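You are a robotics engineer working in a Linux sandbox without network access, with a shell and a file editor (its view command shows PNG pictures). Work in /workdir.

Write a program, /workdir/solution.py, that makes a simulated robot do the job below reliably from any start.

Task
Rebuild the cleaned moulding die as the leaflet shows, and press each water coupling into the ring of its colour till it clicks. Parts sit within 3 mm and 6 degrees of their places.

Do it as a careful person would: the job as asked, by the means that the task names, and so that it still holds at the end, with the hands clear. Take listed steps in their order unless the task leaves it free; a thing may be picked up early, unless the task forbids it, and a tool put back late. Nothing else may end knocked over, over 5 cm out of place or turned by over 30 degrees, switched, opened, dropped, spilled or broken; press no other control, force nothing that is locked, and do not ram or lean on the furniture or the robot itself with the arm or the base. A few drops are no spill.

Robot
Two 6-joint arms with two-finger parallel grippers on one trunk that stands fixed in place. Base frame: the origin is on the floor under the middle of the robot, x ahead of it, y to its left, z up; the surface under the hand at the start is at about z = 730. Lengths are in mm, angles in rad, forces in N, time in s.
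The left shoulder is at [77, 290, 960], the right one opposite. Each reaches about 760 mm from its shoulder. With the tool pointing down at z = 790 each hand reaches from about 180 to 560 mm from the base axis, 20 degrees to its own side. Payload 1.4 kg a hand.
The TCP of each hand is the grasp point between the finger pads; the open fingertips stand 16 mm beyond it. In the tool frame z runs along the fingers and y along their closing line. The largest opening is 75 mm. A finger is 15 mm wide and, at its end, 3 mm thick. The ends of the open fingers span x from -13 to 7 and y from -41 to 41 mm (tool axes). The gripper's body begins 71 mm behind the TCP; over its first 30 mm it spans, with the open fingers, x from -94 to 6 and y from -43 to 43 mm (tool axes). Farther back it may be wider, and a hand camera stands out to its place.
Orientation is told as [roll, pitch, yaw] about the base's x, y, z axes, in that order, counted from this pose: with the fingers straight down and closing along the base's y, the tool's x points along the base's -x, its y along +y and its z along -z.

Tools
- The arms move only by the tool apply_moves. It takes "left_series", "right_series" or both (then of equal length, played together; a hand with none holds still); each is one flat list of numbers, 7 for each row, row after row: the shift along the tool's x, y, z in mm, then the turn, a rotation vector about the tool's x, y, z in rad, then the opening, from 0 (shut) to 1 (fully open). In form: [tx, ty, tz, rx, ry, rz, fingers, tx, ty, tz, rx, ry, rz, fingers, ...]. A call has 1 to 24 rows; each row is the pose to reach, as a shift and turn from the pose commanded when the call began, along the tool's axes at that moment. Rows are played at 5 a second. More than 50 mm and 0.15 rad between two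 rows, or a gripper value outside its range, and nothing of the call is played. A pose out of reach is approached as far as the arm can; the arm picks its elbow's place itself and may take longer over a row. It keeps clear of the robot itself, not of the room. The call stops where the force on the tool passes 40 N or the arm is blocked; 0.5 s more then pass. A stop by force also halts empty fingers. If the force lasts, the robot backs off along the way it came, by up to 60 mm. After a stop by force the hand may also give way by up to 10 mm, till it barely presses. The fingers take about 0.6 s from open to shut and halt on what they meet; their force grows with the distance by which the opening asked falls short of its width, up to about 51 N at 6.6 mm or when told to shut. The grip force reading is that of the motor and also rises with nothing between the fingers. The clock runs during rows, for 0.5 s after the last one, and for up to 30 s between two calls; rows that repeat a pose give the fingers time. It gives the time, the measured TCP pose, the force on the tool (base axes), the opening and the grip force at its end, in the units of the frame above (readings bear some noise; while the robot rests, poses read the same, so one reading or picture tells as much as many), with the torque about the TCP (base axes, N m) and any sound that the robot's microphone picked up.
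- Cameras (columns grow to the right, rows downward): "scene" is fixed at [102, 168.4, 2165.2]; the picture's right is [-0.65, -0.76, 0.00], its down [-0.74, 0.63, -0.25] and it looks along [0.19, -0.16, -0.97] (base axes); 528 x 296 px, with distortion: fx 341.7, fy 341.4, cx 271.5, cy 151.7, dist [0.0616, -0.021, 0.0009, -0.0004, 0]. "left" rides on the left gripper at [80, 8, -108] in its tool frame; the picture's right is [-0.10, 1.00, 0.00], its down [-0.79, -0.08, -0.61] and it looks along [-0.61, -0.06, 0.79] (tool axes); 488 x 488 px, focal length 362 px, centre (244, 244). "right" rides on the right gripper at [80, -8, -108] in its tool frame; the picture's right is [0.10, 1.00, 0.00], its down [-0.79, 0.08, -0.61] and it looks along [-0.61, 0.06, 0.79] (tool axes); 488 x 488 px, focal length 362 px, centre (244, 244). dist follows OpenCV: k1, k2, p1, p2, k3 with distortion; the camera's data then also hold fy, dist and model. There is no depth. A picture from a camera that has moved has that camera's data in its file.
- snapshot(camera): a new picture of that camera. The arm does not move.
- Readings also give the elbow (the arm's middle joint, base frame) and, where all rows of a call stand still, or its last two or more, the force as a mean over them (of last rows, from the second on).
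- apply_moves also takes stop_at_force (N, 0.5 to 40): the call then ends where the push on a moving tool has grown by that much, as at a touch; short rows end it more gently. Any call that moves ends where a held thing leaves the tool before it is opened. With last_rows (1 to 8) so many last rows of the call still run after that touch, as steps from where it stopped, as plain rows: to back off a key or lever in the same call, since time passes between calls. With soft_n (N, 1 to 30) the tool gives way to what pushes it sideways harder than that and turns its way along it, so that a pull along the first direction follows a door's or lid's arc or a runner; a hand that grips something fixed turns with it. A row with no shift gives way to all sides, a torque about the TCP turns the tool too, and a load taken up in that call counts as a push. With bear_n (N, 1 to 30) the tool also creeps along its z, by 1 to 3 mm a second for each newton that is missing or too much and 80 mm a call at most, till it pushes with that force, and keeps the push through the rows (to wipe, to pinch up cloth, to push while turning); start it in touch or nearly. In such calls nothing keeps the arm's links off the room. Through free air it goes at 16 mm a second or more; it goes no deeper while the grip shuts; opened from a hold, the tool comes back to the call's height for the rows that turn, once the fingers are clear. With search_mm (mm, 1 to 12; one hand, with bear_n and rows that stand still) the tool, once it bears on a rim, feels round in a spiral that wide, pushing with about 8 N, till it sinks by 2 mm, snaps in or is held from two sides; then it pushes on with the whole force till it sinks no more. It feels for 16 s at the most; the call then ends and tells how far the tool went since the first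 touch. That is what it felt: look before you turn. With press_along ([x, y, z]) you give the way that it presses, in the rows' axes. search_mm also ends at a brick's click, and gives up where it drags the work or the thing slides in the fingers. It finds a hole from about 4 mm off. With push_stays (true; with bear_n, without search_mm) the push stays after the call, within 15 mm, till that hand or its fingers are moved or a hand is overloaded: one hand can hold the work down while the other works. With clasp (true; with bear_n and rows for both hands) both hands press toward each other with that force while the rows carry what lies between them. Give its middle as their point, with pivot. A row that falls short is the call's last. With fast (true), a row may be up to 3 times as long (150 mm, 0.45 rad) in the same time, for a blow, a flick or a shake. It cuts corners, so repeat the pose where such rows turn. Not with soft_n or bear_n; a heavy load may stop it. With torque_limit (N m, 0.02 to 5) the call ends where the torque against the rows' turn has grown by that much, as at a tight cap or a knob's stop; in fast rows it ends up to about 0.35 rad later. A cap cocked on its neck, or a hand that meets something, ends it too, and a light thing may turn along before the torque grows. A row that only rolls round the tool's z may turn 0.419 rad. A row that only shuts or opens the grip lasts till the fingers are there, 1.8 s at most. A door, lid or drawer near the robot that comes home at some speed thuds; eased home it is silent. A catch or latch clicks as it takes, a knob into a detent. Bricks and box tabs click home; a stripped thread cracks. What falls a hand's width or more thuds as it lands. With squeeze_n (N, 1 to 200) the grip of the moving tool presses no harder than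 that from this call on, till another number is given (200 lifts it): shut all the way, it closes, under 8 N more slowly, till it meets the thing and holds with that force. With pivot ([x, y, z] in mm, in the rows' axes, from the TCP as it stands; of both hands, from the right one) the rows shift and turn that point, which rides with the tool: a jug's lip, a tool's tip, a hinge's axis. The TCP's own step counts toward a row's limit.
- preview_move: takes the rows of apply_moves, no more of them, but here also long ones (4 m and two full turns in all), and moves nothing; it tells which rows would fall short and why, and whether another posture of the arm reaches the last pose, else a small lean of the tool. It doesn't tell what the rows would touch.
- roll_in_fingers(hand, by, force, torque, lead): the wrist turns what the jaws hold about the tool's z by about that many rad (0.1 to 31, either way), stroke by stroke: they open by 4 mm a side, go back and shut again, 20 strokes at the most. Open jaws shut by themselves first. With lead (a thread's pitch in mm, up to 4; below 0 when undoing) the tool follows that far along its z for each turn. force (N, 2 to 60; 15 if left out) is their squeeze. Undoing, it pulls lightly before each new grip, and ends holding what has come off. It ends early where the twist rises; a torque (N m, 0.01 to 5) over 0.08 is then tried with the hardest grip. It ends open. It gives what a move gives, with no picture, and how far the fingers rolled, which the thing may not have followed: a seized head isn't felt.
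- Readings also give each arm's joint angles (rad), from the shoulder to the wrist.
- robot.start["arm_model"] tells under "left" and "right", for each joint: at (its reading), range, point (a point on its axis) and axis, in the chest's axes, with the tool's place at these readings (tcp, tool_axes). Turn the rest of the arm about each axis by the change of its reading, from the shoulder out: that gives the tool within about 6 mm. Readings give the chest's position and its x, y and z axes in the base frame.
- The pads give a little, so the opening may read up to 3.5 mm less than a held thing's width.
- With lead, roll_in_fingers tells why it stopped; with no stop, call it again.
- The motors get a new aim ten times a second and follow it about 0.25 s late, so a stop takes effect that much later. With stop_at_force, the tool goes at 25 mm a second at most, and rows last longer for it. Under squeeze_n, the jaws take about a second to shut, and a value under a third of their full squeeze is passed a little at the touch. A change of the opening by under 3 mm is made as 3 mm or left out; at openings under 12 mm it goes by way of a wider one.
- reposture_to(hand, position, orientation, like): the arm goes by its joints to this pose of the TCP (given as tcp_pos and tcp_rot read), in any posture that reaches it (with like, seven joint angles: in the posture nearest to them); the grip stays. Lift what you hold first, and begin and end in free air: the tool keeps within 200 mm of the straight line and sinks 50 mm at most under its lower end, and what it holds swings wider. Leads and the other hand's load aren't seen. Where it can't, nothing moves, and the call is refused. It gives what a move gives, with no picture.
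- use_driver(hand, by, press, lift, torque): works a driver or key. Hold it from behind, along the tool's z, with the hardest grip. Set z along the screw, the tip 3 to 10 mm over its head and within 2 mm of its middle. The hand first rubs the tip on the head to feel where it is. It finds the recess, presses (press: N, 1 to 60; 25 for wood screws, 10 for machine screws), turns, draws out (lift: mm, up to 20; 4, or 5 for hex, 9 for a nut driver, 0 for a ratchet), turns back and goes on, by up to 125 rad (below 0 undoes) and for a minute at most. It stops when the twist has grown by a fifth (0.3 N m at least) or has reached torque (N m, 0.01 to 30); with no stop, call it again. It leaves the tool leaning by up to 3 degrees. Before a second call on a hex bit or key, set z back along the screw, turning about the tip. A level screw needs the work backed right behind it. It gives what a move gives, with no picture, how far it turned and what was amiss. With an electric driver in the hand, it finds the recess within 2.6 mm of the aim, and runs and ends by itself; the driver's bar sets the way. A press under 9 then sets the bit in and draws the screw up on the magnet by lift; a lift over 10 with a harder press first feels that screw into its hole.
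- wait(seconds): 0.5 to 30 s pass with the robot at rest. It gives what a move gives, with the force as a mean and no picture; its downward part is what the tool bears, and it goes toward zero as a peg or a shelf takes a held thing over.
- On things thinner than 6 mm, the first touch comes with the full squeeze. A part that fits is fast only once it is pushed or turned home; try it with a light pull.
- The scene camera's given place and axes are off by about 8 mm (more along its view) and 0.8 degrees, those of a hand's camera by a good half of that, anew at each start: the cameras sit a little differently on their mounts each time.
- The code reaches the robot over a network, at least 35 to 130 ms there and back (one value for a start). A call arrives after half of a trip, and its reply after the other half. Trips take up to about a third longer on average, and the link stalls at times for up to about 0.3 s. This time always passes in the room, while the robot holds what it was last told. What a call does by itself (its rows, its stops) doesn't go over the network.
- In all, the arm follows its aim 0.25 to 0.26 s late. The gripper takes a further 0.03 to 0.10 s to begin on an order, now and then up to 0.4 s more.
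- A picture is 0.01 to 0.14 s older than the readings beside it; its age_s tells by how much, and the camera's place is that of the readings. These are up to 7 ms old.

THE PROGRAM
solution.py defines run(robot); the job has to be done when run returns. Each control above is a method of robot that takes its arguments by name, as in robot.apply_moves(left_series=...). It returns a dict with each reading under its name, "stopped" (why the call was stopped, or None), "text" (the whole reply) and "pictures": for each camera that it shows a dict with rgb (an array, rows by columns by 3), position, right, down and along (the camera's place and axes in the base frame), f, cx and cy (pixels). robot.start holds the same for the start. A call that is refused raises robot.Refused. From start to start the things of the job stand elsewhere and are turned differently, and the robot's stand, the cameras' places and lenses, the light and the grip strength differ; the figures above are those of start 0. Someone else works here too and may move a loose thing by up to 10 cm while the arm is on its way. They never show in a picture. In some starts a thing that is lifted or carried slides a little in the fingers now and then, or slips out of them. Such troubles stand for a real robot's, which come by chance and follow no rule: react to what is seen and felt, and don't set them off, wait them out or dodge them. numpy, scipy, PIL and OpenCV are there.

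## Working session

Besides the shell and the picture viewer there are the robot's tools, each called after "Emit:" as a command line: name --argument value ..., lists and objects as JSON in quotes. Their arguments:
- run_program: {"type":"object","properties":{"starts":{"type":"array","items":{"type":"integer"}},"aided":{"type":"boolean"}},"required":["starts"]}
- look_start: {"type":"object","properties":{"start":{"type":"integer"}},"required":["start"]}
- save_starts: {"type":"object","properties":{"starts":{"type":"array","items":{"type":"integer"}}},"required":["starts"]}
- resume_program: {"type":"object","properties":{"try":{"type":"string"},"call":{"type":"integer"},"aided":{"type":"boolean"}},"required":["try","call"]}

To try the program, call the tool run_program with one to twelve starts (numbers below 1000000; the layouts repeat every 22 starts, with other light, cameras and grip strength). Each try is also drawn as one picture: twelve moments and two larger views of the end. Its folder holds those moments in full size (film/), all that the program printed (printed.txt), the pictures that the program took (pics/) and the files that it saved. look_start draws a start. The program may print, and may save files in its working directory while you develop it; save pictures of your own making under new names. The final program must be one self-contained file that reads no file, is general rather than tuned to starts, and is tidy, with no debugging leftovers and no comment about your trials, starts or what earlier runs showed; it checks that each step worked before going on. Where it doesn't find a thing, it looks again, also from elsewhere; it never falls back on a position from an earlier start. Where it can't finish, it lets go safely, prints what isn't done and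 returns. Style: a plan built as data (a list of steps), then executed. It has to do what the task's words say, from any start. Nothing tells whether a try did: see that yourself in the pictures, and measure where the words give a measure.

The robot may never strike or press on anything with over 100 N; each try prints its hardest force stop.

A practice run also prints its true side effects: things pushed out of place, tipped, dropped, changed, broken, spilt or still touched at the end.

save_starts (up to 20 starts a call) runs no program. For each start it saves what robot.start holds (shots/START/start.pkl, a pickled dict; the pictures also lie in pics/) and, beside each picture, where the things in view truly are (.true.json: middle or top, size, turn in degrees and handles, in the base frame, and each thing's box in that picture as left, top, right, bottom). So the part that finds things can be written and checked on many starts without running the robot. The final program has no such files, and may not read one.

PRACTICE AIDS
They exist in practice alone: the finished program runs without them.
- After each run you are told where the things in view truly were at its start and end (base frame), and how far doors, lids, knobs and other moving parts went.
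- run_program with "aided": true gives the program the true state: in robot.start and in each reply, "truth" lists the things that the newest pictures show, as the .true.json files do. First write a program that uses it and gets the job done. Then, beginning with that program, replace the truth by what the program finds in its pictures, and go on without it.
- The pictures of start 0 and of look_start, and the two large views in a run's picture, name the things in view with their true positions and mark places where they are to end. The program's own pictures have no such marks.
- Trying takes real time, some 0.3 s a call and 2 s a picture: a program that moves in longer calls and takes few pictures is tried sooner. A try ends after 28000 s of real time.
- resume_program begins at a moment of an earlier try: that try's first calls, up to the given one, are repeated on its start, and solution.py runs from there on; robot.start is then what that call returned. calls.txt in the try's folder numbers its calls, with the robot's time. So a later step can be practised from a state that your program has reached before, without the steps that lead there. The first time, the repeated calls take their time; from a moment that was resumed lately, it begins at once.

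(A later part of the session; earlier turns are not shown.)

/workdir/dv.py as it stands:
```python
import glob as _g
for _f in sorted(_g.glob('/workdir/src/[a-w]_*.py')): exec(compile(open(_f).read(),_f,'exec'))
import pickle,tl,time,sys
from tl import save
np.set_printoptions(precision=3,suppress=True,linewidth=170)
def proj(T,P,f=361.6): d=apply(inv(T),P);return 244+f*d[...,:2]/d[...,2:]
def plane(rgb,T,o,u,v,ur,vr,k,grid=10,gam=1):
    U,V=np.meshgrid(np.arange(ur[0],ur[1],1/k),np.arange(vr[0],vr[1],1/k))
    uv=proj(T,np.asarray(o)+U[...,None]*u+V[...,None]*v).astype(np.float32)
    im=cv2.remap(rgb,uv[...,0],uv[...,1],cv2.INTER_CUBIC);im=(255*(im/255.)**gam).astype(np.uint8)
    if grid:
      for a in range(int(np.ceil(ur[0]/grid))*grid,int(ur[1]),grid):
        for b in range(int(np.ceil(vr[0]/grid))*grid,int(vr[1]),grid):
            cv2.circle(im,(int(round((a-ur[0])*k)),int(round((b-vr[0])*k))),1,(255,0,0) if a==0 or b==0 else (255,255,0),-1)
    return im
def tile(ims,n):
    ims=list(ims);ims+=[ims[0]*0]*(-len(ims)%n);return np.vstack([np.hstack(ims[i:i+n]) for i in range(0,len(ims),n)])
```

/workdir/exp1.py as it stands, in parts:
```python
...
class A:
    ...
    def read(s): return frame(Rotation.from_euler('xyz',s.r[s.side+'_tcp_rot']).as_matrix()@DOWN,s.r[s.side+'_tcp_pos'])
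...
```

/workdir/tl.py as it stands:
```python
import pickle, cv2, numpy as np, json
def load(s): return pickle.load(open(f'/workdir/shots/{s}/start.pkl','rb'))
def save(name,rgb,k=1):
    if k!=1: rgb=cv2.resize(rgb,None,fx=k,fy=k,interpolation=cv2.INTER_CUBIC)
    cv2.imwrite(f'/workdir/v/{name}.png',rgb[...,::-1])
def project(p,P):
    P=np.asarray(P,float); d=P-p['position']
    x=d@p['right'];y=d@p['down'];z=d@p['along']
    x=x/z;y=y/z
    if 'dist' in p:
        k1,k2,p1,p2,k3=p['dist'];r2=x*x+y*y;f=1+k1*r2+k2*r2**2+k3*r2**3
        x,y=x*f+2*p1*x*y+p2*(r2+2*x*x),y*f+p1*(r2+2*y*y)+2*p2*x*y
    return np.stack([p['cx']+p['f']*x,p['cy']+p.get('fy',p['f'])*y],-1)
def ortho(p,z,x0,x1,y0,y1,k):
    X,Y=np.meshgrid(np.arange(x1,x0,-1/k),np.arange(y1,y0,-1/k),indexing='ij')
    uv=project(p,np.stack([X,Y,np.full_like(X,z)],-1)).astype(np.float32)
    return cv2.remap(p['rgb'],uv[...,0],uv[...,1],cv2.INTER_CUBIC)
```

```bash
cd /workdir; cat runs/008_start1/log.txt | awk 'NR<=55 || NR>88' | cut -c1-130
```

```text
left ramp 0 [ -2.3 -19.2  28.2 -10.   -1.6   3.7] 4.7
left ramp 3 [ -0.1 -12.1  21.   -4.9   0.3   4.9] 5.5
left ramp 6 [ -1.5 -12.4  22.1  -5.6   0.5   6.5] 6.3
left ramp 9 [ 1.9 -5.4 17.7  3.8  1.9  6.9] 7.1
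left ramp 12 [ 7.1  3.8 11.2 15.6  9.3  8.2] 7.8
left ramp 15 [11.9  4.2 12.  14.6 12.8 15. ] 8.6
left ramp 18 [13.5  7.4 10.7 19.8 13.5 16.6] 9.3
left ramp 21 [18.9 10.3 14.6 22.5 20.2 21. ] 10.1
left ramp 24 [19.5 10.6 23.1 20.6 19.8 21.7] 10.8
left ramp 21 [18.  18.1 12.3 30.9 19.3 19.2] 11.7
left ramp 18 [16.8 21.2  2.1 30.9 19.7 19.9] 12.5
left ramp 15 [16.8 22.9 -1.5 27.5 14.7 13. ] 13.3
left ramp 12 [15.9 20.9  0.8 23.2 14.8 12. ] 14.1
left ramp 9 [12.8 16.6 10.5  7.6 11.3 10.9] 14.8
left ramp 6 [12.6 17.4  2.2 11.  11.4  8.6] 15.6
left ramp 3 [ 6.2 15.1 -3.3  9.4  2.5  4.3] 16.3
left ramp 0 [  4.2  17.1 -11.9   9.1   4.6   2.2] 17.1
left ramp -3 [  1.8  19.7 -16.5  12.    3.5   1.9] 17.8
left ramp -6 [ -3.8  17.4 -17.4   3.9  -2.3  -1.8] 18.6
left ramp -9 [ -6.5  10.5 -18.5  -4.3  -7.1  -5.5] 19.3
left ramp -12 [ -7.8  10.7 -25.8  -2.1  -6.9  -4.9] 20.1
left ramp -15 [-12.4   7.8 -26.9  -3.4 -14.   -7.5] 20.9
left ramp -18 [-12.2   6.3 -32.3  -6.4 -13.6 -14.2] 21.6
left ramp -21 [-16.6  -3.1 -25.8 -14.6 -19.6 -16.6] 22.4
left ramp -24 [-17.1  -3.7 -29.7 -14.1 -18.7 -18.1] 23.1
left ramp -21 [-17.   -3.5 -30.  -16.9 -19.6 -18.1] 23.9
left ramp -18 [-16.1  -8.5 -19.1 -20.9 -18.4 -16.2] 24.6
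left ramp -15 [-15.9 -14.7  -0.3 -27.4 -18.5 -16. ] 25.4
left ramp -12 [-12.  -15.    4.8 -25.1 -11.7 -16. ] 26.1
left ramp -9 [-11.8 -12.7  10.6 -18.3 -12.5 -10.8] 26.9
left ramp -6 [ -9.9 -10.9  -3.2  -3.2  -7.6 -10.9] 27.6
left ramp -3 [-7.7 -9.2 -4.7  0.8 -5.3 -7.7] 28.4
left ramp 0 [ -4.4 -10.8   2.9  -4.2  -3.2  -6.4] 29.1
left dither [-2.1  9.8 16.8 -8.5 -3.2 -2. ] [ 0.4  1.7  2.8 -1.4 -1.9 -1.9] [-0.6 -0.3 -1.5]
left dither [  2.9   1.6 -25.8   2.1   1.    3.5] [-0.3  8.5 -4.1  3.4 -2.9  1.3] [-0.7 -0.2 -2.6]
left dither [-0.6  7.  10.8 -7.1 -2.4  2.7] [ 0.4 -2.8  9.  -7.5 -0.3 -0.3] [-0.3 -0.2 -1.1]
left dither [ 4.  -8.9  3.8  1.6  5.2 -3.6] [ -0.5  12.4 -10.8   8.7  -1.7   1. ] [-0.4 -0.  -2.9]
left dither [-10.2  12.7 -14.9   1.1   1.1  -4.5] [ 0.9  1.  -1.3  3.6  2.   6.6] [-0.8 -0.  -0. ]
left dither [ -2.1   4.7 -12.8   2.7   3.7   3.7] [-0.8  6.2 -4.2  4.4 -0.2 -1.9] [-0.2  0.5 -1.7]
left dither [  2.   -3.5 -18.4   8.9  -3.2  -0.4] [ 1.5 -1.8  4.  -3.1 -0.4  4.1] [-0.7 -0.8 -0.2]
left dither [ -5.1  28.5 -13.4   5.9   7.5  -2.9] [ 1.7  7.4 -2.8  2.1  1.5 -0.1] [-0.6 -0.4 -2.5]
left down 0 [ 1.7  5.8 -7.3  6.3  1.5 -0.5] [-0.5 -0.4 -0.7]
left down 1 [  0.8   7.5 -14.6  12.    1.4   0.2] [-0.1 -0.3  0.4]
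left down 2 [ 1.3  8.2 -9.2  8.   1.3  0.3] [-0.6 -0.3 -1.2]
left down 3 [ 1.7  7.3 -2.3  3.1  1.1  0.3] [-1.  -0.2 -2.5]
left down 4 [  1.7   9.1 -11.   10.1   1.   -0.1] [-0.8 -0.3 -1.1]
left down 5 [ 0.9  8.2 -4.6  6.8  0.7 -1.2] [-1.1  0.3 -2.2]
left down 6 [ 1.8  8.1 -8.   7.3  0.8 -0.7] [-0.8 -0.4 -1.5]
left down 7 [  1.    9.8 -14.9  12.7   0.8   0.2] [-0.4 -0.3 -0.5]
left down 8 [ 2.1  8.5 -9.4  6.6  0.9  0.9] [-0.5 -0.9 -1.3]
left down 9 [  1.7   8.5 -14.1   9.3   0.9   0.1] [-0.  -1.  -0.2]
left down 10 [  1.9   8.2 -10.8   8.5   0.6  -0.1] [-0.5 -0.7 -0.8]
left down 11 [  1.7  10.8 -20.3  17.5   0.4  -0.6] [-0.5 -0.6  0.5]
left down 12 [ 2.6  8.4 -8.   7.8  0.4 -0.2] [-1.2 -0.7 -1.5]
left down 13 [  1.6  10.  -15.3  13.5   0.2  -1.5] [-0.7 -0.5 -0.5]
right dither [ 0.1 11.1 -2.9  1.8 -3.1 -4.9] [ 2.2 -6.3  7.7 -1.8  3.4 -2.1] [-1.  -0.5  0.9]
right dither [  3.8 -19.3  13.4 -12.2   2.1   4.4] [ 0.5  1.3  1.3 -3.9  1.1  0. ] [ 0.5  0.2 -0.9]
right dither [-4.9 14.   2.   3.4 -4.  -5.5] [ 0.2 -0.6  4.8 -5.3  2.   1.5] [ 0.4 -0.2 -0.9]
right dither [ 3.7 -7.6  3.   0.3 10.4 -2.8] [ 1.3  3.4  3.3 -1.4  1.2 -1.2] [-0.6 -0.2 -2.3]
right dither [-0.4  5.   3.1 -0.1  0.7 -0.7] [-1.5  1.3  5.  -5.2  2.1  0.3] [ 0.6 -1.  -1.7]
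right dither [-3.5 -0.6 13.2 -4.   6.8  7.3] [ 2.1 -3.3  4.  -1.2  1.  -1.1] [-0.7  0.1  0.5]
right dither [  4.  -13.2  -0.4  -1.4  -1.2  -0.4] [ 0.5 -1.1  3.8 -1.7  0.4 -1.9] [-0.3 -0.4 -0.4]
right dither [-2.7 18.5  6.9 -4.3  7.4 -4.5] [-0.3 -2.2  5.9 -1.2 -0.3 -0.1] [-0.6 -0.8 -0.4]
right down 0 [ 0.7  0.3 -5.2  5.5 -0.1  1. ] [-0.3  0.   1.2]
right down 1 [  1.    1.4 -13.3  11.5   0.    1.6] [-0.1  0.3  2.8]
right down 2 [ -1.3  -1.3 -10.7   7.6   0.1  -0.5] [ 1.  -0.3  3.2]
right down 3 [  0.4   0.7 -15.2  10.1   0.1  -0.4] [0.8 0.6 3.5]
right down 4 [ -1.2  -0.6 -12.6   8.9   0.1   0.2] [ 1.1 -0.1  3.4]
right down 5 [-0.7 -0.5 -3.1  4.3 -0.2 -1. ] [ 0.1 -0.6  1. ]
right down 6 [-0.1 -1.3 -7.   4.   0.1 -0.2] [0.7 0.2 2.3]
right down 7 [-0.4  2.  -6.5  6.2 -0.2 -0.2] [ 0.1 -0.4  0.8]
right down 8 [-0.3  0.9 -9.2  8.1 -0.1  0.2] [ 0.3 -0.1  2. ]
right down 9 [-2.6 -2.6  1.6 -3.2 -0.  -1.9] [ 1.3 -0.8  0.7]
right down 10 [-0.7 -1.7 -5.   2.4  0.2  0.2] [0.9 0.  2. ]
right down 11 [-1.5 -0.7 -9.4  5.8  0.1 -0.3] [ 1.2 -0.2  2.6]
right down 12 [-1.6 -0.4 -4.1  4.3 -0.1 -0.2] [ 0.5 -0.8  1.2]
right down 13 [-0.5 -1.2 -4.9  5.9 -0.   0.2] [ 0.1 -0.4  1.8]
```

```bash
cd /workdir && cat > /tmp/a.py <<'E'
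exec(open('dv.py').read())
V=pickle.load(open('runs/005_start0/views.pkl','rb'))
print(type(V),len(V),[ (k,type(v)) for k,v in V[0].items()])
ims=[]
for i,v in enumerate(V):
    im=v['rgb'].copy();cv2.putText(im,f"{i}",(5,20),0,.7,(255,255,0),2);ims.append(cv2.resize(im,(325,325),interpolation=cv2.INTER_AREA))
save('o',tile(ims,6))
E
python3 /tmp/a.py
```

```text
<class 'list'> 22 [('rgb', <class 'numpy.ndarray'>), ('T', <class 'numpy.ndarray'>), ('f', <class 'float'>), ('c', <class 'numpy.ndarray'>), ('q', <class 'numpy.ndarray'>), ('trend', <class 'numpy.ndarray'>), ('side', <class 'str'>), ('truth', <class 'NoneType'>), ('gap', <class 'float'>), ('tag', <class 'str'>), ('tools', <class 'list'>)]
```

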